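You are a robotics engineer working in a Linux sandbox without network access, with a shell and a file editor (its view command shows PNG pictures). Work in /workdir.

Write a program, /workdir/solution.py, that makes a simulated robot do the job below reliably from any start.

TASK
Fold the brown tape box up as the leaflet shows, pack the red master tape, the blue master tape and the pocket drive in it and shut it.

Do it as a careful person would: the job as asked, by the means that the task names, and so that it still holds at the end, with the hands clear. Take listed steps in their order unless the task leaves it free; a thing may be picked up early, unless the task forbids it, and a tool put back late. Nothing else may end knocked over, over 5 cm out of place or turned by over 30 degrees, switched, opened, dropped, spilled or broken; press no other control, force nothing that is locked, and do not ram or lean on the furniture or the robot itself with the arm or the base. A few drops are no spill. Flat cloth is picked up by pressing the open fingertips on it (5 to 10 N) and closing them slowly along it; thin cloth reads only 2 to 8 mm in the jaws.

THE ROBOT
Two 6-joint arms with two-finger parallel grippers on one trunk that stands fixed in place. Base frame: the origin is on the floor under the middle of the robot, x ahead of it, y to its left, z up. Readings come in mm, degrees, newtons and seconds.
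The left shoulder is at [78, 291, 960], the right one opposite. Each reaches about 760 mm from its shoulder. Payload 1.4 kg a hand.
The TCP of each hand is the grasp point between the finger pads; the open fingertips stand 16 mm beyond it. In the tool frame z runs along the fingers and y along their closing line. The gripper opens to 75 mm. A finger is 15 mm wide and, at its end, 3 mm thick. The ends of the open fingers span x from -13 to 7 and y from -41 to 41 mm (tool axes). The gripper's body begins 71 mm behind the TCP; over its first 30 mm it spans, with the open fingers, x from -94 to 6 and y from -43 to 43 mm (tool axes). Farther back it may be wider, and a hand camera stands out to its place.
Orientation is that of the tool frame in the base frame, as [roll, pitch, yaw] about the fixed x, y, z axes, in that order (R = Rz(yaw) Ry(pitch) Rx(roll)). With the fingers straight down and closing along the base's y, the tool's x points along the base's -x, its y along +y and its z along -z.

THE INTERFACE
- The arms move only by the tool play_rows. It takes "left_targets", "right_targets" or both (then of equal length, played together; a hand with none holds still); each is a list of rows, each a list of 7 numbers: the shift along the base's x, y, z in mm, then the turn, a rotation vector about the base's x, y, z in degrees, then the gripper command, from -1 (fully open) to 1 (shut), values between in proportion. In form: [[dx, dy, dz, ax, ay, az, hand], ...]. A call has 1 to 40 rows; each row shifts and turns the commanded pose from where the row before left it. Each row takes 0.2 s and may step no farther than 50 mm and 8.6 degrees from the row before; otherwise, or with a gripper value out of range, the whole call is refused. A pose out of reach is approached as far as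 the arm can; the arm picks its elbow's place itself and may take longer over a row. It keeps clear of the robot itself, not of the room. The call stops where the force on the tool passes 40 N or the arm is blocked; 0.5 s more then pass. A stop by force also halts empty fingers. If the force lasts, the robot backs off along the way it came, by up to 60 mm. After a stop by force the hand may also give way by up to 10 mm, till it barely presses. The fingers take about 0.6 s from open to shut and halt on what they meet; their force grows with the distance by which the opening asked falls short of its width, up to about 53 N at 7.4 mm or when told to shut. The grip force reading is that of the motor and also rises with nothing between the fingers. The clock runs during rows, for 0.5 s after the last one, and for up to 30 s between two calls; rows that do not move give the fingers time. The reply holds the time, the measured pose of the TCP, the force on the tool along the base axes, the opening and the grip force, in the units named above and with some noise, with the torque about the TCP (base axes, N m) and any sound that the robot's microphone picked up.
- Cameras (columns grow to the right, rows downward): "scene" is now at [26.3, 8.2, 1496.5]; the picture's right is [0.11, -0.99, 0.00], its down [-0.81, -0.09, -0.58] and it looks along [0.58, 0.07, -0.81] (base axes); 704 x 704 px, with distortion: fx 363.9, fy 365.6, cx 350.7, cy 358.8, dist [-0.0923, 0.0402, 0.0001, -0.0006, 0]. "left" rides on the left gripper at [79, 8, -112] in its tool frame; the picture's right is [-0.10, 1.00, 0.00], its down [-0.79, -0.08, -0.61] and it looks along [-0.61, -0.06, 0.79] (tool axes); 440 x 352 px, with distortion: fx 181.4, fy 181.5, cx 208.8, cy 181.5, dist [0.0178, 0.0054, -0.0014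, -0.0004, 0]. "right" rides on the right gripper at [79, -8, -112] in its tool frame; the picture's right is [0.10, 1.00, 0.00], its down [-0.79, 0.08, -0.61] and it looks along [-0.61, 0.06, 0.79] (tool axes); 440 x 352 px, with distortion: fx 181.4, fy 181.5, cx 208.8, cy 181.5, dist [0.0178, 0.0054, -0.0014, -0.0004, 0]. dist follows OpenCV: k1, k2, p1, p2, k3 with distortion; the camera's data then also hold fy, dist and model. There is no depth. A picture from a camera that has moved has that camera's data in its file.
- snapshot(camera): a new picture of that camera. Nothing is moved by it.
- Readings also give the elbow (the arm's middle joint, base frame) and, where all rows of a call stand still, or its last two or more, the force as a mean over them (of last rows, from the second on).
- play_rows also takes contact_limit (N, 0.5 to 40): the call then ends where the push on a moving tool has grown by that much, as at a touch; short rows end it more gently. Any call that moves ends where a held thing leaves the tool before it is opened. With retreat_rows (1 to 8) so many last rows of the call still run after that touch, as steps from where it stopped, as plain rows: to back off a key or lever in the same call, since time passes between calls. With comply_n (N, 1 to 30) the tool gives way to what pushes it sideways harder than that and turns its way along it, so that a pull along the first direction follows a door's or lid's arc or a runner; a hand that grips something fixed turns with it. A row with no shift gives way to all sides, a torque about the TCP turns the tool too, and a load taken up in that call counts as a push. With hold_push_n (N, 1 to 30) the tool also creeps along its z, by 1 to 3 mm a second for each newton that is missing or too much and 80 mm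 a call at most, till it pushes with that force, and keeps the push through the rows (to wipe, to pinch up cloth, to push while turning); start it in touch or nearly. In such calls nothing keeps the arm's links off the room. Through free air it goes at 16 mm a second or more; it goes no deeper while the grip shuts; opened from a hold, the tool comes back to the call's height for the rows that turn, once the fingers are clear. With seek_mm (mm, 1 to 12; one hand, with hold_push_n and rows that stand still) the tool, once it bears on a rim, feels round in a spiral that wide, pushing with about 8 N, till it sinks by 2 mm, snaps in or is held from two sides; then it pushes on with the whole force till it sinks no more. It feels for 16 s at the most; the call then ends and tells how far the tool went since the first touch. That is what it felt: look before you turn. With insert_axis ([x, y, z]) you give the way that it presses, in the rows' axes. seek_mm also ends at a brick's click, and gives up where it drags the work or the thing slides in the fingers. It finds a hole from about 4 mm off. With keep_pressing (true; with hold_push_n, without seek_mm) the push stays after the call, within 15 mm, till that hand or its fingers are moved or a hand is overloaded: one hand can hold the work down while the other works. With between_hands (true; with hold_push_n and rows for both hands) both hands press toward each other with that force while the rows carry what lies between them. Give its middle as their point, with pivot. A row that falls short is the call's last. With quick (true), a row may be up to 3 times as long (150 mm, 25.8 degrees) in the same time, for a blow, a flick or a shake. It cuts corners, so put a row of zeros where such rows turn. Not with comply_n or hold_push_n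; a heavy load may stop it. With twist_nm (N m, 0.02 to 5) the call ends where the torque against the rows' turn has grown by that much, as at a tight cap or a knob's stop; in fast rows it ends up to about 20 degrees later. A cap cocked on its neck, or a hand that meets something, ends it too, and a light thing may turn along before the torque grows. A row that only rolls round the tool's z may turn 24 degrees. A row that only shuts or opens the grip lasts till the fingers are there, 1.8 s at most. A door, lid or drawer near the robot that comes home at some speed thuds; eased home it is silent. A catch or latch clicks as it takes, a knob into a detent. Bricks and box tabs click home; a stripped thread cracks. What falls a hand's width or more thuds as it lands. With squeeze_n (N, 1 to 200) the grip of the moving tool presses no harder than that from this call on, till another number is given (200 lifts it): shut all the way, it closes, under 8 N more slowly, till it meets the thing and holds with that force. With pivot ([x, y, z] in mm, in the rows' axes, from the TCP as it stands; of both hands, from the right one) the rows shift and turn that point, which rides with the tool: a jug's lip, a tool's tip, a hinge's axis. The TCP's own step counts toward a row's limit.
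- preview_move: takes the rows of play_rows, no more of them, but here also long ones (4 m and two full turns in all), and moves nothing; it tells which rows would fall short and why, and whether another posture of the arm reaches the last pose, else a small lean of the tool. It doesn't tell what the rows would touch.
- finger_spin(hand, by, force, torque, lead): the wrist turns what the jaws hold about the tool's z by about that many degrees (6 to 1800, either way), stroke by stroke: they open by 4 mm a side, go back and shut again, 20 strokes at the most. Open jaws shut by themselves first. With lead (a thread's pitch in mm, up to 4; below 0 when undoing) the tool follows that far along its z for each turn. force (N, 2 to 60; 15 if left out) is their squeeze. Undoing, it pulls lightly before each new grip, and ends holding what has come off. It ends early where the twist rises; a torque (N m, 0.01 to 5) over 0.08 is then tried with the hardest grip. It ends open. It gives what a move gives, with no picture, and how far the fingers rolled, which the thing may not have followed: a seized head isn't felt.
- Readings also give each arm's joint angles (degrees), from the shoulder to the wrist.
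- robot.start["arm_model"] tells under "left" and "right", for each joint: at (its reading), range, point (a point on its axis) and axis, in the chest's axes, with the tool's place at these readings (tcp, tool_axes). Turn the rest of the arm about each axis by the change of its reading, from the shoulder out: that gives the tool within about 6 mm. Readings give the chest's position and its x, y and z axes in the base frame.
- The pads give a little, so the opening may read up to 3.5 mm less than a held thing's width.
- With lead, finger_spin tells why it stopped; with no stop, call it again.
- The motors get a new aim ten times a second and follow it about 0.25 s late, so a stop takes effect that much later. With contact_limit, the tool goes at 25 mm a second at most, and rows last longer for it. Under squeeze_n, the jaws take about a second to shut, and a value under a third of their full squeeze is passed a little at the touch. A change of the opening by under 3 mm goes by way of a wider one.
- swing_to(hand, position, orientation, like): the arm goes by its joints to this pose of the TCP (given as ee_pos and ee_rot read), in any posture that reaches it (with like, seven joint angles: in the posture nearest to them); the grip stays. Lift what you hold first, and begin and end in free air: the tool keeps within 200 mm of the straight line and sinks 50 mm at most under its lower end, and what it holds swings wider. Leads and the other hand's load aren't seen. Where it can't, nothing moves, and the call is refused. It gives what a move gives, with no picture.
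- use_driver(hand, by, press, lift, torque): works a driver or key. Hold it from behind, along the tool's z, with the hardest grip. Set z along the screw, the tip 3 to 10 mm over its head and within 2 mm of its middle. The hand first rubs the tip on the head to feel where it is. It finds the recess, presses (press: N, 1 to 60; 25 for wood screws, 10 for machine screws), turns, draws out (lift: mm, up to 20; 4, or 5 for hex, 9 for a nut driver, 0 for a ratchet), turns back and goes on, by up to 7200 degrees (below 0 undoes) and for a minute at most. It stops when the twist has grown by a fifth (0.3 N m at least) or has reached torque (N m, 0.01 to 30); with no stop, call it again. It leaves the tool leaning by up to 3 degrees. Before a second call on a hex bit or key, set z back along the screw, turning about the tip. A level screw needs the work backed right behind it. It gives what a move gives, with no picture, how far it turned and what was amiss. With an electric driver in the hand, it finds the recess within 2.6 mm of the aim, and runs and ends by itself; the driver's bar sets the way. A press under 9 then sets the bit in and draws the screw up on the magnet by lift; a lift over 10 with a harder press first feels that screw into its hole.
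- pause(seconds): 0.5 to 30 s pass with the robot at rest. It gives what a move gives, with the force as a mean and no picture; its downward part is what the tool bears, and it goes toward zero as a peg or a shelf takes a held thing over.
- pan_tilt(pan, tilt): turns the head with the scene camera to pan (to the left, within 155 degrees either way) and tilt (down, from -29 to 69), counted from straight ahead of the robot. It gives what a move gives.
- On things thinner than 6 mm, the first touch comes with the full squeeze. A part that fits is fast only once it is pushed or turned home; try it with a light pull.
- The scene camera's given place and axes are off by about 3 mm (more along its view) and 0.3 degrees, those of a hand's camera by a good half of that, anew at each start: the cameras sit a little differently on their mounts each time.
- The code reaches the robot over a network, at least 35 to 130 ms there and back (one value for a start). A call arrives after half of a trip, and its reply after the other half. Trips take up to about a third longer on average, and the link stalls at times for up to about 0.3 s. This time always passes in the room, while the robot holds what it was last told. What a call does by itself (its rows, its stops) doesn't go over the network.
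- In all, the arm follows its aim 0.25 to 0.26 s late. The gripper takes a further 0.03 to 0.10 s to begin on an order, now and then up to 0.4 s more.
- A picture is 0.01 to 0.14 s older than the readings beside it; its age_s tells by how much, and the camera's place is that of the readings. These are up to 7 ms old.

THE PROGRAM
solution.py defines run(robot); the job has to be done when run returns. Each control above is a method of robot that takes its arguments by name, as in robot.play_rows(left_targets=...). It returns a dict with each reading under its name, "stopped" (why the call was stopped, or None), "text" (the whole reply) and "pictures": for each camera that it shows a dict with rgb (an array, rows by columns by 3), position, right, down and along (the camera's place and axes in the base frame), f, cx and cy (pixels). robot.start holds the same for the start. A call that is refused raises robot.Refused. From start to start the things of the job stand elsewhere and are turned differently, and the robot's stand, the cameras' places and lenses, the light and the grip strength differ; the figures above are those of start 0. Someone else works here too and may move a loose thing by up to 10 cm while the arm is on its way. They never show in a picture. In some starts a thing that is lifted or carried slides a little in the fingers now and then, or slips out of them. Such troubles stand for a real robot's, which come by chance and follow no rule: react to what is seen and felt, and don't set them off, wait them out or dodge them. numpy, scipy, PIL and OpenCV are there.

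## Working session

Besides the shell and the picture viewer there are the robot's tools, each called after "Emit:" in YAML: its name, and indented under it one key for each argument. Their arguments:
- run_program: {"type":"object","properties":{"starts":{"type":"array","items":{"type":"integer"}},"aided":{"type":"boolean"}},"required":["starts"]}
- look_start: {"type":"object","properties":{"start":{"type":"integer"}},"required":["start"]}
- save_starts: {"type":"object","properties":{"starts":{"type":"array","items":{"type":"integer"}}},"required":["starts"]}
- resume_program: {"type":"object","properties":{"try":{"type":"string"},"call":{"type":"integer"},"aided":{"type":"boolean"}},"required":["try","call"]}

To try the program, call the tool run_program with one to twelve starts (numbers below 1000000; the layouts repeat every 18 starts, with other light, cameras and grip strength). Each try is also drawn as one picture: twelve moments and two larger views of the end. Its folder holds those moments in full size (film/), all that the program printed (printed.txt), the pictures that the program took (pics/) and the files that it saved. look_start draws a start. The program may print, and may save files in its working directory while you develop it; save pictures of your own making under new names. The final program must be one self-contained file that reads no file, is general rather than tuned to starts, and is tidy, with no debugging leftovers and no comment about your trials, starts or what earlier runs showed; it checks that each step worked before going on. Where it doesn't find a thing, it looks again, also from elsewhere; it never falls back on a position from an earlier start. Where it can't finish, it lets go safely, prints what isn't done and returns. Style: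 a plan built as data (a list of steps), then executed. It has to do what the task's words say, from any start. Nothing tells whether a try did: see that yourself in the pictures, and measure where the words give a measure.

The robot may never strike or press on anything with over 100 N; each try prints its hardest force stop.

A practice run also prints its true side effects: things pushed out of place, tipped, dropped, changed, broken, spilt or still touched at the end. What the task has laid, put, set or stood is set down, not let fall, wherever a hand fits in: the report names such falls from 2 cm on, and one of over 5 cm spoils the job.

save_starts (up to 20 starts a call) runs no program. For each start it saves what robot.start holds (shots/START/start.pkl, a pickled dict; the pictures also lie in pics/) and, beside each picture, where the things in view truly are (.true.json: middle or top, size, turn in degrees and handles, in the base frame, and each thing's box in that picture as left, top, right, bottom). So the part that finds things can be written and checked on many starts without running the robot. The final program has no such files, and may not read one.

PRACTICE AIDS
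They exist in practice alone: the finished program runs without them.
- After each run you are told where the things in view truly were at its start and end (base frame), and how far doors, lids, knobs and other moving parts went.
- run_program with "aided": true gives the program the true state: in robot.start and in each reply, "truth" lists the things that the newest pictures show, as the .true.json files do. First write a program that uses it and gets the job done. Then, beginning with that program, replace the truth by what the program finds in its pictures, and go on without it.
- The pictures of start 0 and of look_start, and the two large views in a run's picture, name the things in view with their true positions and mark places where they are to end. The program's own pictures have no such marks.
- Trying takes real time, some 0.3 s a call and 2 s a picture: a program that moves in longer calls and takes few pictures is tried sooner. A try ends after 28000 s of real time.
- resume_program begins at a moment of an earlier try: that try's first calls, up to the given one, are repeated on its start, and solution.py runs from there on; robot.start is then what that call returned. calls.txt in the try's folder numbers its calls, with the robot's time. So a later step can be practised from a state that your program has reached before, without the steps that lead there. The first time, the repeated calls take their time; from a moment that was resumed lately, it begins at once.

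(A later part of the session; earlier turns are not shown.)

```bash
cd /workdir && cat src/p7_items.py src/p8_lid.py src/p9_plan.py src/zz_dev.py dev/lib.py dev/mk.sh dev/lag.py
```

```text
# ---------------------------------------------------------------- the things to pack

GRIP_HEIGHT = 6.0
SPARE_SPOTS = [vec(x, y) for x in range(300, 470, 20) for y in range(-230, -500, -20)]


def grasp_of(job, name):
    """The grasp of a thing from above that the right hand can take, if any."""
    x, y, yaw = job.items[name]
    grasps = [Goal(vec(x, y, TABLE + GRIP_HEIGHT), rz(wrap(yaw, 180) + spin) @ DOWN, OPEN) for spin in (0, -180, 180)]
    return next((goal for goal in grasps if x > 265 and job.rig.reaches("right", goal, 8)), None)


def spare_spot(job, name):
    """A free place on the desk, well within the right hand's reach."""
    others = [pose[:2] for other, pose in job.items.items() if other != name and other not in job.packed]

    def merit(spot):
        room = min([np.linalg.norm(spot - other) for other in others] + [125, 50 + gap_to_box(job, spot)])
        return room - 0.08 * np.linalg.norm(spot - job.items[name][:2])
    return max((spot for spot in SPARE_SPOTS if spot[0] > job.desk_edge + 65), key=merit)


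def gap_to_box(job, spot):
    """How far a spot lies outside the flat blank's bounds."""
    x, y, _ = job.box.local(vec(*spot[:2], TABLE))
    return np.hypot(max(abs(x) - 143, 0), max(-208 - y, y - 371, 0))


def in_the_way(job, name):
    x, y, _ = job.items[name]
    return gap_to_box(job, (x, y)) < 62 or (y > -175 and abs(x - job.station("folding")[0]) < 215)


def sight(job, name, goal):
    """Hovers over a thing and looks; says whether it lies where it was taken to be."""
    job.rig.travel(right=goal.but(place=vec(*goal.place[:2], TABLE + 75)))
    view, expected = job.eyes.take("right"), job.items[name]
    score, pose = job.eyes.refine(view, name, expected, 32.0)
    check_item(job, view, name, score, pose)  # DEV
    if score < 0.33:
        job.find_items()
        return False
    job.items[name] = pose
    return np.linalg.norm(pose[:2] - expected[:2]) < 20


def drag_item(job, name):
    """Presses a fingertip on a thing that is too far or too near to be grasped and draws it toward a free place."""
    def touch():
        spot = vec(*job.items[name][:2], TABLE + THICK)
        if spot[0] < 300:
            return Goal(spot, ry(12) @ DOWN, 0)
        outward = atan2d(*(spot - shoulder("right"))[1::-1])
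        leaning = [Goal(spot, rz(outward) @ ry(-lean) @ rz(90) @ DOWN, 0) for lean in range(0, 51, 5)]
        return next((goal for goal in leaning if job.rig.reaches("right", goal, 15)), leaning[-1])
    if sight(job, name, touch().but(opening=OPEN)):
        shift = vec(*(spare_spot(job, name) - job.items[name][:2]), 0)
        job.rig.go("right", touch().but(place=touch().place + 35 * Z, rows=3))
        slide(job.rig, "right", touch(), shift * min(1.0, 240 / np.linalg.norm(shift)), 6.0, 0.3)
        job.find_items()


def pick_up(job, name):
    """Grasps a thing and lifts it a little; says whether that was done."""
    rig, grasp = job.rig, grasp_of(job, name)
    if grasp is None:
        drag_item(job, name)
        return False
    grasp = sight(job, name, grasp) and grasp_of(job, name)
    if not grasp:
        return False
    rig.go("right", grasp.but(place=grasp.place + 30 * Z), grasp.but(pace=10.0), grasp.but(rows=1))
    shut = grasp.but(opening=0)
    rig.go("right", shut, shut.but(rows=4))
    tell(job, 'right', 'grasp')  # DEV
    if abs(rig.width("right") - ITEMS[name][1] + 1) > 5:
        rig.go("right", grasp.but(rows=3), grasp.but(place=grasp.place + 40 * Z))
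        job.find_items()
        return False
    rig.go("right", shut.but(place=grasp.place + 24 * Z, pace=10.0))
    return True


def set_down(job, name, goal):
    rig, loose = job.rig, goal.but(opening=ITEMS[name][1] + 7)
    rig.go("right", goal.but(place=goal.place + 10 * Z, pace=14.0), goal.but(pace=6.0), goal.but(force=-1.0 * Z, rows=2))
    tell(job, 'right', 'put')  # DEV
    rig.go("right", loose.but(rows=3), loose.but(place=goal.place + 66 * Z, pace=14.0))


def clear_desk(job):
    """Puts the things that lie on the blank, or where it will be worked on, aside."""
    for _ in range(12):
        names = [name for name in ITEMS if in_the_way(job, name)]
        if not names:
            return
        name = min(names, key=lambda name: job.items[name][0])
        if pick_up(job, name):
            goal = Goal(vec(*spare_spot(job, name), TABLE + GRIP_HEIGHT), DOWN, 0)
            job.rig.travel(30.0, right=goal.but(place=goal.place + 24 * Z))
            set_down(job, name, goal)
            job.find_items()
    raise Trouble("the things could not be put aside")


def pack(job, name, x, y, spin):
    """Lays a thing at its place in the box."""
    bring_box(job, "packing")
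    job.find_items()
    if not any(pick_up(job, name) for _ in range(8)):
        raise Trouble("the %s could not be picked up" % name)
    put = lambda height: Goal(job.box.at(x, y, height), job.box.axes @ rz(spin) @ DOWN, 0)
    job.approach("right", lambda: put(74), height=74.0)
    job.rig.go("right", put(74))
    set_down(job, name, put(CARD + GRIP_HEIGHT))
    job.packed.append(name)
    job.eyes.moved(spread=2.0)


# ---------------------------------------------------------------- the lid

def shut_lid(job):
    rig = job.rig
    bring_box(job, "packing")
    hold = lambda height: Goal(job.box.at(0, -94, height), job.box.axes @ rx(40) @ DOWN, 0)
    job.approach("right", lambda: hold(90))
    rig.go("right", *press_down(hold(54), 7))

    def by_flap(angle, opening, height=20.0):
        return Goal(job.box.at(*(vec(-20, 96, 1.5) + rx(angle) @ vec(0, 232, height))), job.box.axes @ rx(angle + 8) @ DOWN, opening, pace=20.0)
    job.approach("left", lambda: by_flap(0, 30, 65))
    box = job.box
    rig.go("left", by_flap(0, 30), by_flap(0, 0).but(rows=3), *[by_flap(angle, 0) for angle in (10, 20, 30, 42)], by_flap(42, 0).but(rows=12))
    tell(job, 'left', 'flap up')  # DEV
    rig.go("left", *[by_flap(angle, 0) for angle in (30, 18)], by_flap(18, 30).but(rows=2), by_flap(18, 30, 65))
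    tell(job, 'left', 'flap off')  # DEV

    def pushing(hinge, lever, angle, lean, force, gap=0.0):
        along, normal = vec(0, cosd(angle), sind(angle)), vec(0, -sind(angle), cosd(angle))
        return Goal(box.at(*(vec(-10, *hinge) + lever * along - (4 + gap) * normal)), box.axes @ rx(-lean) @ DOWN, 0, TIP,
                    [(TIP, force * box.axes @ normal)], pace=25.0)
    low, top = (96, 1.5), (96, 52.5)
    rig.go("left", pushing(low, 270, 28, 50, 0), pushing(low, 265, 7, 60, 0), pushing(low, 205, 8, 60, 0))
    tell(job, 'left', 'under')  # DEV
    rig.go("left", *[pushing(low, 205, angle, lean, 1) for angle, lean in ((20, 60), (35, 60), (50, 55), (65, 50), (80, 45), (92, 40))])
    tell(job, 'left', 'up')  # DEV
    rig.go("left", *[pushing(top, 155, angle, lean, 1.5) for angle, lean in ((105, 35), (120, 30), (135, 22))])
    tell(job, 'left', '135'); REC.snapshot(camera='scene')  # DEV
    lift_off(rig, "right", 15)
    rig.go("right", hold(80).but(place=box.at(0, -160, 80)))
    for angle in (150, 160, 167, 174, 180):
        rig.go("left", pushing(top, 155, angle, (180 - angle) / 2, 2))
        tell(job, 'left', 'down')  # DEV
    for force in (6, 12, 20):
        rig.go("left", pushing(top, 155, 180, 0, force).but(rows=4))
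        tell(job, 'left', 'press')  # DEV
    REC.snapshot(camera='right')  # DEV
    lift_off(rig, "left", 60)
    tell(job, 'left', 'off')  # DEV
    for crease in ("back wall", "lid"):
        job.eyes.folded(crease, 90, 2.0)
    job.overview()


# ---------------------------------------------------------------- the plan

PLAN = [
    ("find the box and the things", survey),
    ("put the things aside", clear_desk),
    ("fold up one side", fold_first_side),
    ("fold up the other side", fold_second_side),
    ("fold in the ears", fold_ears),
    ("roll and lock the front wall", fold_front),
    ("fold up the far wing", fold_lid_panel, "far wing", 92, "folding"),
    ("fold up the near wing", fold_lid_panel, "near wing", 92, "packing"),
    ("fold up the flap", fold_lid_panel, "flap", 99, "packing"),
    ("pack the pocket drive", pack, "pocket drive", 0, 46, 0),
    ("pack the red tape", pack, "red tape", 36, -32, 90),
    ("pack the blue tape", pack, "blue tape", -36, -32, 90),
    ("shut the lid", shut_lid),
]
ATTEMPTS = 3


def attempt(job, action, arguments):
    """Does one step; after a trouble it clears the hands, looks anew and tries again. Gives the last trouble, if any."""
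    trouble = None
    for _ in range(ATTEMPTS):
        try:
            if trouble:
                job.rig.back_off()
                job.overview()
            action(job, *arguments)
            return None
        except (Trouble, job.rig.robot.Refused) as error:
            trouble = error
            print("trouble:", error)
            say('TROUBLE', str(error)[:150], REC.angles())  # DEV
    return trouble


def run(robot):
    job = Job(robot)
    globals()['JOB'] = job  # DEV
    for index, (title, action, *arguments) in enumerate(PLAN):
        say('=====', title, 't=%.0f' % job.rig.reading['time'], REC.angles())  # DEV
        trouble = attempt(job, action, arguments)
        if trouble:
            job.rig.back_off()
            print("Not done: %s (%s)." % ("; ".join(step[0] for step in PLAN[index:]), trouble))
            return
    print("The box is folded, packed and shut.")


# ================================================================ DEV
import pickle, time, os, glob, traceback
np.set_printoptions(suppress=True, precision=1, linewidth=220)
CAL={'left':vec(0.04,0.14,0.42,2.73,0.65,1.93,0.03,0.23,0.31,22.4,.6,2.7),'right':vec(-0.15,-0.11,-0.79,1.62,0.16,1.13,0.03,0.25,0.72,8.9,.4,2.1)}
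NAMES={'right side':'far side','left side':'near side','right front ear':'far front ear','left front ear':'near front ear','right back ear':'far back ear','left back ear':'near back ear','right lid wing':'far wing','left lid wing':'near wing','lid flap':'flap'}
SHORT={'far side':'fS','near side':'nS','far front ear':'fFE','near front ear':'nFE','far back ear':'fBE','near back ear':'nBE','far wing':'fW','near wing':'nW','flap':'fl','front wall':'FW','wall top':'WT','inner wall':'IW','back wall':'BW','lid':'lid'}
class Rec:
    def __init__(s,r,n0=0):
        s._r=r; s.start=r.start; s.Refused=r.Refused; s.n0=n0; s.log=[('start',{},{k:v for k,v in r.start.items() if k!='pictures'})]; s.f=open('log.txt','w'); s.truth={}; s.told={}; s.views=[]; s.items=[]; s.fresh=set(); s.see(r.start)
    def see(s,o):
        T=o.get('truth') or []
        if T: s.fresh=set(); s.items=[t for t in T if 'box' not in t['name']] or s.items
        for t in T:
            n=t['name'].replace('brown tape box','').strip(); n=NAMES.get(n,n); s.truth[n]=t; s.fresh.add(n)
    def __getattr__(s,n):
        def f(**k):
            t0=time.time(); o=getattr(s._r,n)(**k); o['wall']=time.time()-t0; s.log.append((n,k,{a:b for a,b in o.items() if a!='pictures'})); s.see(o); return o
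        return f
    def n(s): return s.n0+len(s.log)-1
    def p(s,*a): print('#%d'%s.n(),*a,file=s.f,flush=True)
    def save(s): s.p('wall %.0f'%sum(l[2].get('wall',0) for l in s.log),'sim',max(l[2].get('time') or 0 for l in s.log)); pickle.dump(s.log,open('log.pkl','wb')); DRY or pickle.dump(s.views,open('views.pkl','wb'))
    def angles(s):
        b=s.truth.get('')
        if not b or 'centre' not in b: return ''
        
        return 'box(%d,%d,%d)%d/%d '%(*b['centre'][:2],b['centre'][2]-751,b['yaw'],b['tilt'])+' '.join('%s=%.0f'%(SHORT[k],t['now']) for k,t in s.truth.items() if k in s.fresh and s.news(k,t))
    def news(s,k,t):
        if abs(t.get('now',0)-s.told.get(k,0))<1.5: return False
        s.told[k]=t.get('now',0);return True
REC=None
try: RUN=int(os.path.basename(os.getcwd())[:3])
except ValueError: RUN=0
def say(*a): REC.p(*a)
def tell(job,hand,tag='',frame=None):
    rig=job.rig;f=frame or job.box;g=rig.goal[hand]
    say(tag,hand[0],'want',f.local(g.place).round().astype(int),'is',f.local(rig.where(hand,g.point)).round().astype(int),'F',(f.axes.T@rig.force(hand)).round().astype(int),'w',rig.width(hand),REC.angles(),[l[:60] for l in rig.reading['text'].split('\n') if not l.startswith(('left','right','time','chest','head','stop'))] or '')
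DRY=False;OVERRIDE=False;STOP=99
def keep(job,view,**k):
    if not DRY: REC.views.append(dict(n=REC.n(),cam=view.camera,pic=view.picture,joints=view.joints,openings=view.openings,laden=view.laden,state=job.eyes.state.copy(),cov=job.eyes.covariance.astype('f'),truth={n:t['now'] if 'now' in t else (t.get('centre'),t.get('yaw')) for n,t in REC.truth.items()},items=REC.items,**k))
def check(job,view,found,tag):
    E=job.eyes;keep(job,view,found=found,tag=tag);b=REC.truth.get('');L=getattr(E,'last',((0,0),0,0));txt=''
    if b:
        d=E.pose-vec(*b['centre'][:2],b['yaw']);bad={n:t['now'] for n,t in REC.truth.items() if 'now' in t and n in REC.fresh and abs(E.angle(n)-t['now'])>(3 if n==tag else 9)}
        txt='d%s '%d+' '.join('%s:%.0f/%.0f'%(SHORT[n],E.angle(n),a) for n,a in bad.items())
        if OVERRIDE:
            for n,a in bad.items():
                if abs(E.angle(n)-a)>6: E.folded(n,a,2.)
    if tag in CREASES or not found or (b and (bad or np.abs(d).max()>9)) or min(L[0])<.6: say('look',view.camera[0],'' if found else 'FAILED',tag,'%.0f'%E.angle(tag) if tag in CREASES else '','%.2f %.2f s%.0f n%d'%(*L[0],L[1],L[2]),txt)
def check_item(job,view,name,score,pose):
    keep(job,view,item=name,score=score,pose=pose);T=[t for t in REC.items if ('drive' in t['name'])==('drive' in name)];e=''
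    if T: t=min(T,key=lambda t:np.hypot(*(pose[:2]-t['centre'][:2])));e=np.r_[pose[:2]-t['centre'][:2],wrap(pose[2]-t['yaw'],180)]
    if view.camera!='scene' or score<.48 or (T and np.abs(e).max()>11): say('item',view.camera[0],name,'%.2f'%score,pose.round(),e)
def safe(f):
    def g(*a,**k):
        try: f(*a,**k)
        except Exception: say('HOOK',traceback.format_exc()[-200:])
    return g
check,check_item,tell=safe(check),safe(check_item),safe(tell)
real_run=run
def run(robot):
    global REC
    REC=Rec(robot);del PLAN[STOP:]
    try: real_run(REC)
    except Exception: say(traceback.format_exc()[-900:])
    finally: say('END',REC.angles());REC.save()
import pickle,glob,time,json,sys
for f in ('p1_core','p2_rig','p3_box','p4_eyes'): exec(compile(open(f'/workdir/src/{f}.py').read(),f,'exec'))
np.set_printoptions(suppress=True,precision=1,linewidth=200)
class FakeRig(Rig):
    def __init__(s): s.errors={}
    def laden(s,h): return False
def truebox(T):
    b=[t for t in T if t['name']=='brown tape box'];return vec(*b[0]['centre'][:2],b[0]['yaw']) if b else None
def draw(E,v,k=1.5,angles=None):
    im=cv2.resize(((v.rgb/255.)**.7*255).astype('uint8'),None,fx=k,fy=k,interpolation=cv2.INTER_CUBIC);o=E.outline(v,angles)
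    for u,s in zip(o.at,o.support()): cv2.circle(im,tuple(((u+.5)*k-.5).round().astype(int)),1,(0,255,0) if s>.5 else (255,0,0),-1)
    cs,_=cv2.findContours(cv2.resize(E.hidden(v),None,fx=k,fy=k),cv2.RETR_LIST,cv2.CHAIN_APPROX_NONE);cv2.drawContours(im,cs,-1,(0,120,255),1)
    return im[::-1,::-1] if v.camera!='scene' else im[int(200*k):int(552*k),int(110*k):int(550*k)]
def sheet(ims,n=4,f='/workdir/pics/a.png'):
    ims=list(ims)+[ims[0]*0]*(-len(ims)%n);cv2.imwrite(f,np.vstack([np.hstack(ims[i:i+n]) for i in range(0,len(ims),n)])[:,:,::-1])
def shot(s):
    st=pickle.load(open(f'/workdir/shots/{s}/start.pkl','rb'));T=json.load(open(glob.glob(f'/workdir/shots/{s}/**/*scene*.true.json',recursive=True)[0]))
    rig=FakeRig();E=Eyes(rig);rig.reading=st
    return E,View('scene',st['pictures']['scene'],rig),T['things']
def trueitems(T):
    return [t for t in T if 'tape' in t['name'] and 'box' not in t['name'] or 'drive' in t['name']]
def itemerr(T,name,p):
    t=min([t for t in trueitems(T) if ('drive' in t['name'])==('drive' in name)] or [dict(centre=[0,0],yaw=0)],key=lambda t:np.hypot(*(p[:2]-t['centre'][:2])))
    return np.r_[p[:2]-t['centre'][:2],wrap(p[2]-t['yaw'],180)]
def drawitem(E,v,im,n,p,k=1,col=(0,255,0)):
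    c=on_table(p).world(np.array([(x*ITEMS[n][0]/2,y*ITEMS[n][1]/2,16) for x,y in((1,1),(1,-1),(-1,-1),(-1,1))]))
    cv2.polylines(im,[np.round((v.pixels(E.camera(v).local(c))+.5)*k-.5).astype(np.int32)],True,col,1)
def replay(d):
    rig=FakeRig();E=Eyes(rig);rig.reading={**{h+'_joint angles':np.insert(d['joints'][h],2,0) for h in HANDS},**{h+'_grip_width':d['openings'][h] for h in HANDS}}
    v=View(d['cam'],d['pic'],rig);v.laden=d['laden'];E.state[:]=d['state'];E.covariance=d['cov'].astype(float);return E,v
def trueangles(E,d): return np.array([d['truth'].get(n,E.angle(n)) for n in CREASES],float)
def views(r,s): return pickle.load(open(glob.glob('/workdir/runs/%03d_start%d'%(r,s))[0]+'/views.pkl','rb'))
#!/bin/bash
# mk.sh 'python overrides'
cd /workdir/src; cat p[0-9]*.py zz_dev.py > ../solution.py; echo "$1" >> ../solution.py; python3 -m py_compile ../solution.py
exec(open('/workdir/dev/lib.py').read())
def lags(path,h='left'):
    L=pickle.load(open(path+'/log.pkl','rb'));q=lambda o:np.array(o[h+'_joint angles'])[[0,1,3,4,5,6]];P=list(forward(h,q(L[0][2]))[:2])
    for i,(n,k,o) in enumerate(L):
        if n!='play_rows': continue
        for r in k.get(h+'_targets') or []: P=[P[0]+r[:3],turn(r[3:6])@P[1]]
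        p,R=forward(h,q(o))[:2];yield i,k,o,P[0]-p,turn_of(P[1]@R.T),inverse(h,*P)[0]-q(o)
        if o['stopped']: P=[p,R]
if __name__=='__main__':
    for path in sys.argv[1:]:
        for i,k,o,d,a,dq in lags(path):
            if o['stopped'] or np.linalg.norm(d)>62: print(path[-7:],i,len(k.get('left_targets',[])),'%.0f'%np.linalg.norm(d),d.round(),'%.0f'%np.linalg.norm(a),dq.round(),np.round(o['left_contact_force']),(o['stopped'] or '')[30:60])
```

```bash
cd /workdir && cat dev/old_skills.py | sed -n 1,140p; cat runs/042_start5/log.txt | head -90
```

```text
# ---------------------------------------------------------------- skills

def press_down(rig, hand, goal, force, loads=None):
    """Sinks gently from above a goal and builds up a push."""
    loaded = Goal(goal.place, goal.axes, goal.opening, goal.point, loads or [(goal.point, -force * Z)], rows=4)
    return [goal.but(place=goal.place + 12 * Z, pace=16.0), goal.but(pace=6.0), loaded]


def lift_off(rig, hand, height=30.0):
    goal = rig.goal[hand].eased()
    return [goal, goal.but(place=goal.place + 8 * Z, rows=1), goal.but(place=goal.place + height * Z, rows=1)]


def slide(rig, hand, goal, shift, push, grip):
    """Presses the fingertips on a flat thing and drags it along; grip is the share of the push that friction takes."""
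    rig.travel(**{hand: goal.but(place=goal.place + 35 * Z)})
    pulling = goal.but(force=push * (grip * unit(shift) - Z), rows=2)
    end = pulling.but(place=goal.place + shift, pace=12.0)
    rig.go(hand, *press_down(rig, hand, goal, push), pulling, end, end.but(rows=2))
    tell(JOB, hand, 'slide')
    here = rig.where(hand, goal.point)
    rig.go(hand, end.but(place=vec(*here[:2], goal.place[2]), force=-push * Z, rows=2))
    rig.go(hand, *lift_off(rig, hand))


def shift_box(job, hand, spot, spin, pose, height=30.0):
    """Takes the box by a standing wall and slides it to a pose."""
    rig, start = job.rig, job.box.pose.copy()
    count = int(max(2, np.linalg.norm(pose[:2] - start[:2]) / 40, abs(pose[2] - start[2]) / 6))
    frames = [Frame(vec(*p[:2], TABLE), rz(p[2])) for p in np.linspace(start, pose, count + 1)]
    path = [Goal(f.at(*spot, height), f.axes @ rz(spin) @ DOWN, 0, pace=16.0) for f in frames]
    rig.travel(**{hand: path[0].but(place=path[0].place + 40 * Z, opening=40)})
    rig.go(hand, path[0].but(opening=40))
    rig.go(hand, path[0].but(rows=1), path[0].but(rows=3), *path[1:], path[-1].but(rows=2))
    tell(job, hand, 'shift')
    rig.go(hand, path[-1].but(opening=40, rows=2), path[-1].but(opening=40, place=path[-1].place + 45 * Z))


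class Pinch:
    """Folds a panel with one hand: one fingertip presses the card inside the crease, the other takes the panel's edge."""

    def __init__(self, job, hand, crease, span, spin):
        self.job, self.rig, self.hand, self.span = job, job.rig, hand, span
        self.spec = crease, spin
        self.first = 25 if span > 53 else 13

    def aim(self):
        crease, spin = self.spec
        box = self.job.box.frame
        self.frame = box.child(*crease)
        self.upright = box.axes @ rz(spin) @ DOWN
        self.outer = np.sign(self.upright[:, 1] @ self.frame.axes[:, 0])

    def goal(self, inset, tilt, width, order, push=0.0, inward=0.0, outer=0.0, height=0.0, **timing):
        """The inner fingertip stands inset from the crease; the hand leans inward by tilt."""
        out, along = self.frame.axes[:, 0], self.frame.axes[:, 1]
        tips = [fingertip(side * self.outer, width) for side in (-1, 1)]
        return Goal(self.frame.at(-inset, 0, height), turn(-tilt * along) @ self.upright, order, tips[0],
                    [(tips[0], -push * Z - inward * out), (tips[1], -outer * Z)], **timing)

    def seat(self, inset, width, outer=4.0):
        self.rig.go(self.hand, self.goal(inset, -3, width, width, height=9, pace=16.0), self.goal(inset, -3, width, width, pace=5.0),
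                    self.goal(inset, -3, width, width, SEAT, outer=outer, rows=4), squeeze=200)

    def leave(self, inset, tilt):
        """Opens the jaws as the hand comes upright, so that the panel springs back freely."""
        width = self.rig.width(self.hand)
        self.rig.goal[self.hand] = self.goal(inset, tilt, width, width, PUSH * .8)
        self.rig.go(self.hand, self.goal(inset, tilt / 2, OPEN, OPEN, PUSH * .5, rows=4, pace=16.0), self.goal(inset, 0, OPEN, OPEN, 0, rows=2, pace=16.0),
                    self.goal(inset, -3, OPEN, OPEN, height=9))

    def tell(self, tag):
        w = self.rig.width(self.hand)
        say(tag, 'in', self.frame.local(self.rig.where(self.hand, fingertip(-self.outer, w)))[::2], 'out', self.frame.local(self.rig.where(self.hand, fingertip(self.outer, w)))[::2], 'w', w, 'F', (self.frame.axes.T @ self.rig.force(self.hand)).round().astype(int)[::2], REC.angles())

    def width_for(self, inset, bend, tilt):
        """The opening at which the outer finger holds the panel at an angle, by its edge or, farther on, by its face."""
        if bend <= 90 + tilt:
            return self.span * cosd(bend - tilt) + inset * cosd(tilt) + 1.5 * sind(bend - 2 * tilt)
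        return (inset * sind(bend) + 1.5 * cosd(bend) + 1.5) / sind(bend - tilt)

    def close_to(self, inset, bends, lean):
        for bend in bends:
            tilt = np.clip(bend - 65, 0, lean)
            width = min(OPEN, self.width_for(inset, bend, tilt))
            yield self.goal(inset, tilt, width, width - 1, PUSH, 3, pace=12.0)

    def stroke(self, angle, target, lean):
        """Bends a panel on from its set angle, to target degrees if it stands steep enough for that."""
        rig, hand = self.rig, self.hand
        edge = self.span * cosd(angle)
        inset = min(60.0, OPEN - 5 - edge)
        self.seat(inset, OPEN, 4.0 * (angle < 8))
        if angle < 55:
            tilt = self.first if angle < 1.5 else lean
            bend = tilt + np.degrees(np.arcsin(min(1.0, sind(angle) + inset / self.span * sind(tilt))))
            width = self.width_for(inset, bend, tilt)
            shut = self.goal(inset, -3, inset + edge, width - 9, SEAT, 1, 3 * (angle < 8))
            rig.goal[hand] = rig.goal[hand].but(opening=width - 9)
            rig.go(hand, shut.but(rows=3), shut.but(rows=2), squeeze=11)
            self.tell('shut')
            tilted = self.goal(inset, tilt, width, width - 9, PUSH, 3, pace=6.5)
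            rig.go(hand, self.goal(inset, -3, inset + edge, width - 9, PUSH, 2, rows=3), tilted, tilted.but(rows=1 if angle < 12 or angle > 30 else 10))
            self.tell('tilt %.0f %.0f' % (bend, width))
            bends = np.linspace(bend + 8, 125, 3) if bend - tilt > 58 and bend < 115 else []
        else:
            tilt, bends = lean, np.r_[np.linspace(angle + 10, 75 + lean, 5), np.linspace(90 + lean, target, 4)]
        way = list(self.close_to(inset, bends, lean))
        if way:
            rig.goal[hand] = rig.goal[hand].but(opening=rig.width(hand) - 1)
            rig.go(hand, *way, way[-1].but(rows=8 if angle < 55 else 24), squeeze=200 if angle >= 55 else 25)
            self.tell('over %.0f' % way[-1].opening)
        self.leave(inset, tilt)


PUSH, SEAT = 24.0, 15.0


def hold_down(job, hand, y, push=18.0, lean=12.0):
    """Presses the shut fingertips on the box, the hand leaning away from the other one."""
    box = job.box.frame
    goal = Goal(box.at(0, y, 1), box.axes @ rx(-side_of(hand) * lean) @ DOWN, 0)
    job.rig.travel(**{hand: goal.but(place=goal.place + 60 * Z)})
    job.rig.go(hand, *press_down(job.rig, hand, goal, push))


def fold_ear(job, hand, side, end, start, target):
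    """Grips an ear and turns it round its crease; side and end are the signs of its x and y."""
    rig, box = job.rig, job.box.frame
    sense, arm = side * end, 46.0 if side > 0 else 28.0

    def goal(angle, opening, height=28.0):
        place = vec(side * 92, end * 93.5, height) + rz(sense * angle) @ Y * end * arm
        return Goal(box.at(*place), box.axes @ rz(sense * (angle - 90)) @ DOWN, opening, pace=16.0)
    first = next(angle for angle in np.arange(start, 90, 3.0) if rig.reaches(hand, goal(angle, 0)))
    wide = min(OPEN, 36 + first - start)
    rig.travel(**{hand: goal(first, wide, 70)}, height=75.0)
    rig.go(hand, goal(first, wide))
#0 ===== find the box and the things t=0 box(461,178,0)-19/0 
#3 desk 302.5
#16 ===== put the things aside t=25 box(461,178,0)-19/0 
#19 item r red tape 0.67 [ 376. -101.   16.] [-4.  -2.9  0. ]
#21 grasp r want [  11 -288    6] is [  11 -288    6] F [1 0 1] w 56.9 box(461,178,0)-19/0  
#24 put r want [  56 -409    6] is [  56 -411    4] F [0 1 1] w 56.9 box(461,178,0)-19/0  
#31 item r pocket drive 0.58 [ 554. -137.  168.] [-5. -3.  4.]
#38 ===== fold up one side t=73 box(461,178,0)-19/0 
#50 look l  near side 0 0.72 0.88 s2 n84 d[-3.3 -3.6  0.4] nS:8/0
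#53   lift from 0: shut 67.1 (70.0) want 21 w 61.4 (66.0) g 8 box(425,167,0)-20/0 nS=26
#57 look l  near side 7 0.75 0.88 s5 n85 d[-3.4 -3.   0.7] nS:24/7
#60   lift from 7: shut 65.6 (70.0) want 48 w 53.8 (61.4) g 4 box(427,167,0)-20/0 nS=51
#64 look l  near side 21 0.77 0.92 s12 n85 d[-6.5 -0.3  1. ] nS:12/21
#67   lift from 21: shut 61.6 (70.0) want 64 w 49.8 (57.3) g 3 box(431,165,0)-19/0 
#71 look l  near side 25 0.77 0.93 s14 n85 d[-6.3  0.5  0.4] nS:13/25
#74   lift from 25: shut 63.5 (70.0) want 69 w 48.2 (56.1) g 0 box(430,166,0)-19/0 nS=77
#78 look l  near side 40 0.78 0.95 s12 n87 d[-4.8 -1.7  0.5] nS:13/40
#81   lift from 40: shut 70.2 (70.0) want 97 w 37.8 (46.7) g 0 box(430,166,0)-19/0 nS=100
#82   over 25 23.9 box(430,166,0)-19/0 nS=117
#86 look l  near side 62 0.82 0.63 s0 n151 d[-4.4 -2.3  0.3] 
#88   over 25 25.6 box(430,166,0)-19/0 nS=138 nBE=-6 nFE=-6
#92 look l  near side 79 0.89 0.73 s0 n150 d[-3.9 -1.9  0.3] nS:111/79
#94   over 21 21.5 box(431,165,0)-19/0 nS=140 nBE=-12 nFE=-12
#98 look l  near side 83 0.91 0.74 s2 n149 d[-5.1 -2.4  0.7] nS:102/83
#100   over 8 8.7 box(436,165,0)-19/0 
#104 look l  near side 84 0.93 0.75 s4 n145 d[-5.3 -2.1  0.4] nS:108/84
#108 TROUBLE a move was stopped: stopped in row 15 (left hand): the force on the tool passed its limit at 40 N (the readings are from after the stop); the commande box(466,160,0)-15/0 nS=89 nBE=-0 nFE=-0
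#125 look l  near side 84 0.87 0.75 s2 n152 d[ 2.3 -5.9  1.8] nS:102/84
#127   over 32 32.8 box(421,163,0)-16/0 nS=142 nBE=-15 nFE=-15
#131 look l  near side 84 0.89 0.74 s0 n149 d[ 2.1 -4.5  1.9] nS:110/84
#133   over 26 26.3 box(421,163,0)-16/0 nS=143 nBE=-20 nFE=-20
#137 look l  near side 85 0.90 0.72 s0 n147 d[ 1.7 -3.4  1.8] nS:110/85
#139   over 20 20.7 box(423,163,0)-16/0 nS=148 nBE=-31 nFE=-31
#143 look l  near side 88 0.92 0.74 s0 n147 d[ 0.7 -3.5  2. ] nS:110/88 nBE:0/-10 nFE:0/-10
#143 ===== fold up the other side t=336 box(426,163,0)-16/0 nS=88 nBE=-10 nFE=-10
#155 look l  far side 1 0.82 0.94 s3 n74 d[ 2.9 -4.1  2. ] 
#158   lift from 1: shut 67.8 (70.0) want 22 w 61.3 (66.6) g 0 box(403,131,0)-2/0 fS=4
#162 look l  far side 9 0.84 0.95 s8 n72 d[ 2.3 -4.7  2. ] fS:9/4
#167 TROUBLE a move was stopped: stopped in row 19 (left hand): the arm was blocked (hand on something outside); the commanded pose is now the measured one box(401,131,0)-2/0 fS=21
#175 look l  far side 15 0.91 0.94 s8 n71 d[ 2.5 -3.6  1.5] fS:15/21
#180 TROUBLE a move was stopped: stopped in row 28 (left hand): the arm was blocked (hand on something outside); the commanded pose is now the measured one box(394,132,0)-3/0 fS=31
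#188 look l  far side 28 0.96 0.94 s5 n75 d[ 4.8 -4.3  2.2] 
#193 TROUBLE a move was stopped: stopped in row 28 (left hand): the arm was blocked (hand on something outside); the commanded pose is now the measured one box(380,134,0)-4/0 fS=36
#195 END box(380,134,0)-4/0 
#195 wall 543 sim 460.1
```

```bash
cd /workdir && ls runs | tail -22 | tr '\n' ' '; for r in runs/036_* runs/038_*; do echo $r; grep -E "shut|tilt|over" $r/log.txt | cut -c1-150 | head -26; done
```

```text
033_start14 034_start14 035_start14 036_start14 037_start14 038_start14 039_start14 040_start0 040_start13 040_start15 040_start17 040_start2 040_start5 040_start8 040_start9 041_start12 041_start14 041_start17 041_start5 042_start14 042_start17 042_start5 runs/036_start14
#10 shut in [-15.3  -3.3] out [50.4 -6.1] w 65.8 F [ 1 18] box(331,68,0)7/0 fS=1
#11 tilt 18 69 in [-20.1  -4.1] out [40.1  8.9] w 61.6 F [ 5 21] box(329,68,0)7/0 fS=4
#14 shut in [-17.1  -3.4] out [51.5 -6.3] w 68.7 F [ 4 17] box(331,68,0)7/0 fS=4
#15 tilt 51 64 in [-24.1  -2.8] out [21.5 26.8] w 54.4 F [ 3 21] box(330,68,0)7/0 fS=4
#18 shut in [-16.3  -2.9] out [51.5 -6. ] w 67.9 F [ 4 17] box(331,68,0)7/0 fS=4
#19 tilt 51 64 in [-20.7  -2.8] out [24.5 27.2] w 54.2 F [ 4 20] box(330,68,0)7/0 fS=19
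#22 shut in [-13.5  -2. ] out [46.1 -4. ] w 59.6 F [ 0 13] box(329,68,0)7/0 fS=22
#23 tilt 70 60 in [-20.3  -2.5] out [21.2 25.2] w 49.9 F [ 6 20] box(328,68,0)7/0 fS=66
#26 shut in [-22.7  -1.8] out [33.7 -4.7] w 56.5 F [ 2 14] box(329,68,0)7/0 fS=47
#27 tilt 94 49 in [-29.6  -2.4] out [ 3.5 18.7] w 39.3 F [ 6 20] box(329,68,0)7/0 fS=99
#28 over 22 in [-28.6  -2.3] out [-10.7   9.7] w 21.6 F [ 5 22] box(329,68,0)7/0 fS=119
#31 over 24 in [-48.3  -1.8] out [-28.2  12. ] w 24.4 F [ 5 23] box(329,68,0)7/0 fS=142 fFE=-16 fBE=-16
#42 shut in [-11.4   0.7] out [54.  -1.1] w 65.5 F [ 1 20] box(396,127,0)12/0 fS=82 fFE=-2 fBE=-2
#43 tilt 18 69 in [-14.4  -0.1] out [43.7 13.7] w 59.7 F [ 2 23] box(397,127,0)12/0 fS=82 fFE=-2 fBE=-2
#46 shut in [-11.2   0.7] out [54.3 -1.1] w 65.6 F [ 1 21] box(394,126,0)12/0 fS=82 fFE=-2 fBE=-2
#47 tilt 18 69 in [-14.3  -0.3] out [45.2 14.1] w 61.2 F [ 3 23] box(394,126,0)12/0 nS=3 fS=82 fFE=-2 fBE=-2
#50 shut in [-10.8   1. ] out [54.1 -0.8] w 64.9 F [ 1 20] box(391,125,0)12/0 nS=3 fS=82 fFE=-2 fBE=-2
#51 tilt 50 64 in [-14.5  -1.4] out [32.4 31.8] w 57.5 F [ 3 21] box(391,126,0)12/0 nS=51 fS=82 fFE=-2 fBE=-2
#54 shut in [-14.9   1.5] out [49.9 -0.4] w 64.8 F [ 2 18] box(389,125,0)12/0 nS=21 fS=82 fFE=-2 fBE=-2
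#55 tilt 72 59 in [-14.6  -1.6] out [25.7 27.4] w 49.7 F [ 5 21] box(390,126,0)12/0 nS=70 fS=82 fFE=-2 fBE=-2
#58 shut in [-20.7   1.3] out [38.1 -0.5] w 58.8 F [ 1 16] box(388,126,0)12/0 nS=44 fS=82 fFE=-2 fBE=-2
#59 tilt 99 46 in [-24.4  -1.9] out [ 5.6 18.9] w 36.5 F [ 4 22] box(388,126,0)12/0 nS=102 fS=82 fFE=-2 fBE=-2
#60 over 23 in [-24.2  -2.6] out [-5.9 10.6] w 22.6 F [ 5 21] box(388,126,0)12/0 nS=119 fS=82 fFE=-2 fBE=-2
#63 over 24 in [-43.5  -2.9] out [-23.8  11.3] w 24.3 F [ 4 20] box(388,126,0)12/0 nS=139 nFE=-10 nBE=-10 fS=82 fFE=-2 fBE=-2
#92 shut in [-16.6  -0. ] out [52.8 -2.5] w 69.4 F [ 1 19] box(389,124,1)12/0 nS=80 nFE=1 fS=82 IW=1
#93 tilt 41 66 in [-20.8  -0.2] out [35.5 27.3] w 62.7 F [ 6 28] box(388,126,0)13/0 nS=80 nFE=1 WT=21 fS=82 IW=18
runs/038_start14
#10 shut in [-19.3  -3. ] out [51.7 -6.2] w 71.1 F [ 2 18] box(333,69,0)7/0 
#11 tilt 18 69 in [-25.   -4.2] out [32.9  7.4] w 59.1 F [ 3 21] box(333,69,0)7/0 fS=4
#14 shut in [-16.8  -2.8] out [52.  -5.6] w 68.9 F [ 3 18] box(335,69,0)7/0 fS=4
#15 tilt 51 64 in [-21.7  -2.5] out [26.2 29.4] w 57.6 F [ 5 19] box(333,68,0)7/0 fS=51
#18 shut in [-14.3  -1.9] out [46.4 -4.1] w 60.7 F [ 2 14] box(333,68,0)7/0 fS=23
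#19 tilt 73 59 in [-19.2  -2.9] out [22.8 25.7] w 50.8 F [ 6 21] box(330,68,0)7/0 fS=61
#22 shut in [-20.3  -1.8] out [36.7 -4.6] w 57.1 F [ 1 13] box(330,68,0)7/0 fS=43
#23 tilt 87 53 in [-27.8  -2.5] out [ 8.4 21. ] w 43.1 F [ 5 20] box(330,68,0)7/0 fS=93
#26 shut in [-29.4  -1.4] out [27.  -4.3] w 56.5 F [ 2 16] box(332,68,0)7/0 fS=57
#27 tilt 125 29 in [-34.5  -2.4] out [-17.5   9. ] w 20.5 F [ 4 21] box(332,68,0)7/0 fS=132
#30 over 26 in [-52.1  -1.9] out [-30.3  13. ] w 26.4 F [ 4 22] box(332,68,0)7/0 fS=142 fFE=-15 fBE=-15
#41 shut in [-10.8   1.1] out [54.3 -0.8] w 65.1 F [ 1 21] box(398,128,0)6/0 fS=82
#42 tilt 18 69 in [-12.9  -0. ] out [49.2 14.1] w 63.7 F [ 4 22] box(398,128,0)6/0 nS=20 fS=82
#45 shut in [-10.3   1. ] out [54.5 -0.9] w 64.8 F [ 0 21] box(394,127,0)6/0 nS=3 fS=82
#46 tilt 50 64 in [-13.8  -1.8] out [32.9 31.2] w 57.2 F [ 5 22] box(394,127,0)6/0 nS=50 fS=82
#49 shut in [-13.9   1.8] out [50.6 -0.2] w 64.5 F [ 2 18] box(391,127,0)6/0 nS=21 fS=82
#50 tilt 72 59 in [-10.9  -1.4] out [28.  27.5] w 48.5 F [ 3 21] box(397,128,0)6/0 nS=32 fS=82
#53 shut in [-19.1   1.2] out [40.7 -0.8] w 59.9 F [ 1 17] box(396,129,0)7/0 nS=40 fS=82
#54 tilt 91 51 in [-21.8  -2.1] out [11.6 21.2] w 40.7 F [ 4 21] box(396,129,0)7/0 nS=96 fS=82
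#57 shut in [-26.2   0.8] out [32.9 -1.2] w 59.2 F [ 0 17] box(392,129,0)6/0 nS=53 fS=82
#58 tilt 125 30 in [-28.3  -2.3] out [-11.9   9.4] w 20.2 F [ 5 22] box(392,129,0)6/0 nS=131 fS=82
#61 over 26 in [-46.4  -3.3] out [-24.9  12.1] w 26.5 F [ 4 22] box(392,130,0)6/0 nS=139 nFE=-9 nBE=-9 fS=82
#93 shut in [-16.5   0.2] out [53.3 -2.3] w 69.9 F [ 1 19] box(390,128,1)7/0 nS=81 nFE=81 nBE=82 fS=83 fFE=81 fBE=81
#94 tilt 32 68 in [-20.7   0.2] out [32.7 23. ] w 58.1 F [ 0 24] box(390,128,1)7/0 nS=81 nFE=81 nBE=82 WT=1 fS=84 fFE=101 fBE=81
#97 shut in [-13.7   0. ] out [53.7 -2.3] w 67.5 F [ 1 19] box(390,125,1)7/0 nS=81 nFE=81 nBE=81 WT=1 fS=83 fFE=81 fBE=81
#98 tilt 33 68 in [-14.4   0.1] out [41.  24.7] w 60.6 F [ 6 24] box(390,126,1)7/0 nS=81 nFE=81 nBE=81 WT=19 fS=84 IW=15 fFE=97 fBE=81
```

```bash
cd /workdir && for r in runs/042_start14 runs/042_start17; do echo $r; grep -E "lift|over |TROUBLE|=====" $r/log.txt | cut -c1-130 | head -32; done; python3 -c "import mujoco" 2>&1 | tail -1
```

```text
runs/042_start14
#0 ===== find the box and the things t=0 box(331,69,0)7/0 
#16 ===== put the things aside t=26 box(331,69,0)7/0 
#28 ===== fold up one side t=49 box(331,69,1)7/0 
#34   lift from 0: shut 70.2 (70.0) want 22 w 62.4 (68.9) g 0 box(332,69,0)7/0 fS=5
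#43 TROUBLE a move was stopped: stopped in row 12 (left hand): the force on the tool passed its limit at 40 N (the readings are fr
#56 TROUBLE a move was stopped: stopped in row 11 (left hand): the force on the tool passed its limit at 40 N (the readings are fr
#67   lift from 8: shut 69.5 (70.0) want 55 w 58.4 (63.1) g 0 box(323,68,0)7/0 fS=16
#74   lift from 16: shut 68.4 (70.0) want 64 w 50.4 (60.4) g 0 box(320,68,0)6/0 fS=24
#81   lift from 24: shut 60.2 (70.0) want 72 w 47.5 (55.1) g 7 box(312,68,0)5/0 fS=50
#88   lift from 21: shut 68.2 (70.0) want 70 w 50.4 (58.5) g 3 box(307,68,0)5/0 fS=61
#95   lift from 26: shut 59.3 (70.0) want 74 w 45.6 (54.6) g 0 box(297,68,0)4/0 fS=71
#102   lift from 35: shut 56.2 (70.0) want 89 w 39.2 (48.5) g 0 box(292,69,0)3/0 fS=100
#109   lift from 52: shut 55.9 (70.0) want 125 w 20.5 (27.8) g 5 box(284,69,0)2/0 fS=136 fFE=-2 fBE=-2
#115   over 26 27.1 box(273,69,0)0/0 fS=139 fFE=-9 fBE=-9
#123 TROUBLE a move was stopped: row 15 (row 15: the arm would meet the robot's body; short by 5.0 mm and 0.0 degrees) box(212,117
runs/042_start17
#0 ===== find the box and the things t=0 box(497,71,0)4/0 
#16 ===== put the things aside t=25 box(497,71,0)4/0 
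#16 ===== fold up one side t=25 box(497,71,0)4/0 
#31   lift from 4: shut 66.9 (70.0) want 42 w 54.0 (63.4) g 0 box(458,135,0)1/0 nS=13
#38   lift from 13: shut 66.7 (70.0) want 51 w 52.4 (62.0) g 0 box(462,136,0)2/0 nS=18
#45   lift from 16: shut 65.2 (70.0) want 54 w 53.0 (60.4) g 4 box(466,136,0)2/0 nS=55
#52   lift from 26: shut 65.1 (70.0) want 67 w 50.0 (57.2) g 2 box(467,136,0)2/0 nS=75
#56 TROUBLE the near side is out of reach box(467,136,0)2/0 nS=39
#76   lift from 38: shut 56.4 (70.0) want 92 w 37.8 (46.6) g 0 box(438,159,0)1/0 nS=105
#77   over 24 23.6 box(438,159,0)1/0 nS=123
#83   over 27 27.2 box(438,159,0)1/0 nS=140 nBE=-11 nFE=-11
#89   over 25 26.0 box(441,160,0)1/0 nS=143 nBE=-18 nFE=-18
#93 ===== fold up the other side t=214 box(442,160,1)1/0 nS=84 nBE=-4 nFE=-4
#110 TROUBLE a move was stopped: stopped in row 19 (left hand): the arm was blocked (hand on something outside); the commanded pos
#123 TROUBLE a move was stopped: stopped in row 19 (left hand): the arm was blocked (hand on something outside); the commanded pos
#136 TROUBLE a move was stopped: stopped in row 28 (left hand): the arm was blocked (hand on something outside); the commanded pos
```

```bash
cd /workdir && python3 dev/lag.py runs/042_start17 runs/042_start14 | cut -c1-140 | awk '$4>100 || /force|block/' | head -24; grep -l -E "IW=(8[5-9]|9[0-9])" runs/*/log.txt runs/*/printed.txt 2>/dev/null | tr '\n' ' '
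```

```text
start17 108 19 167 [-128.   39. -100.] 30 [  0.   8.   6.  16. -10.   4.] [0. 0. 2.]  the arm was blocked (hand on 
start17 121 19 162 [-126.   43.  -91.] 30 [ 1.  6.  6. 17. -8.  4.] [1. 1. 1.]  the arm was blocked (hand on 
start17 134 28 159 [-126.   44.  -86.] 30 [ 1.  5.  6. 18. -8.  4.] [-0.  0.  1.]  the arm was blocked (hand on 
start14 41 19 143 [-114.   40.  -77.] 8 [  9.   1.  24. -16.   5.   8.] [0. 0. 5.]  the force on the tool passed 
start14 54 19 128 [-102.   41.  -65.] 8 [  9.  -1.  25. -17.   7.   7.] [ 3. -1.  2.]  the force on the tool passed 
start14 67 19 112 [-77.  47. -66.] 20 [ -0.   5.   5.   9. -10.   3.] [ 3. -1. 24.] 
start14 74 28 110 [-76.  48. -64.] 21 [ -0.   5.   5.   9. -10.   3.] [ 4.  0. 21.] 
start14 81 28 115 [-82.  49. -63.] 21 [  1.   4.   5.  11. -10.   4.] [ 7. -1. 20.] 
start14 88 28 111 [-77.  49. -62.] 21 [ 0.  5.  5. 10. -9.  4.] [ 6. -1. 22.] 
start14 95 28 106 [-73.  49. -60.] 20 [  0.   5.   5.   9. -10.   3.] [ 5.  0. 24.] 
start14 121 39 105 [-68.  56. -56.] 21 [  0.   5.   5.   9. -12.   4.] [ 2. -1. 24.] 
```

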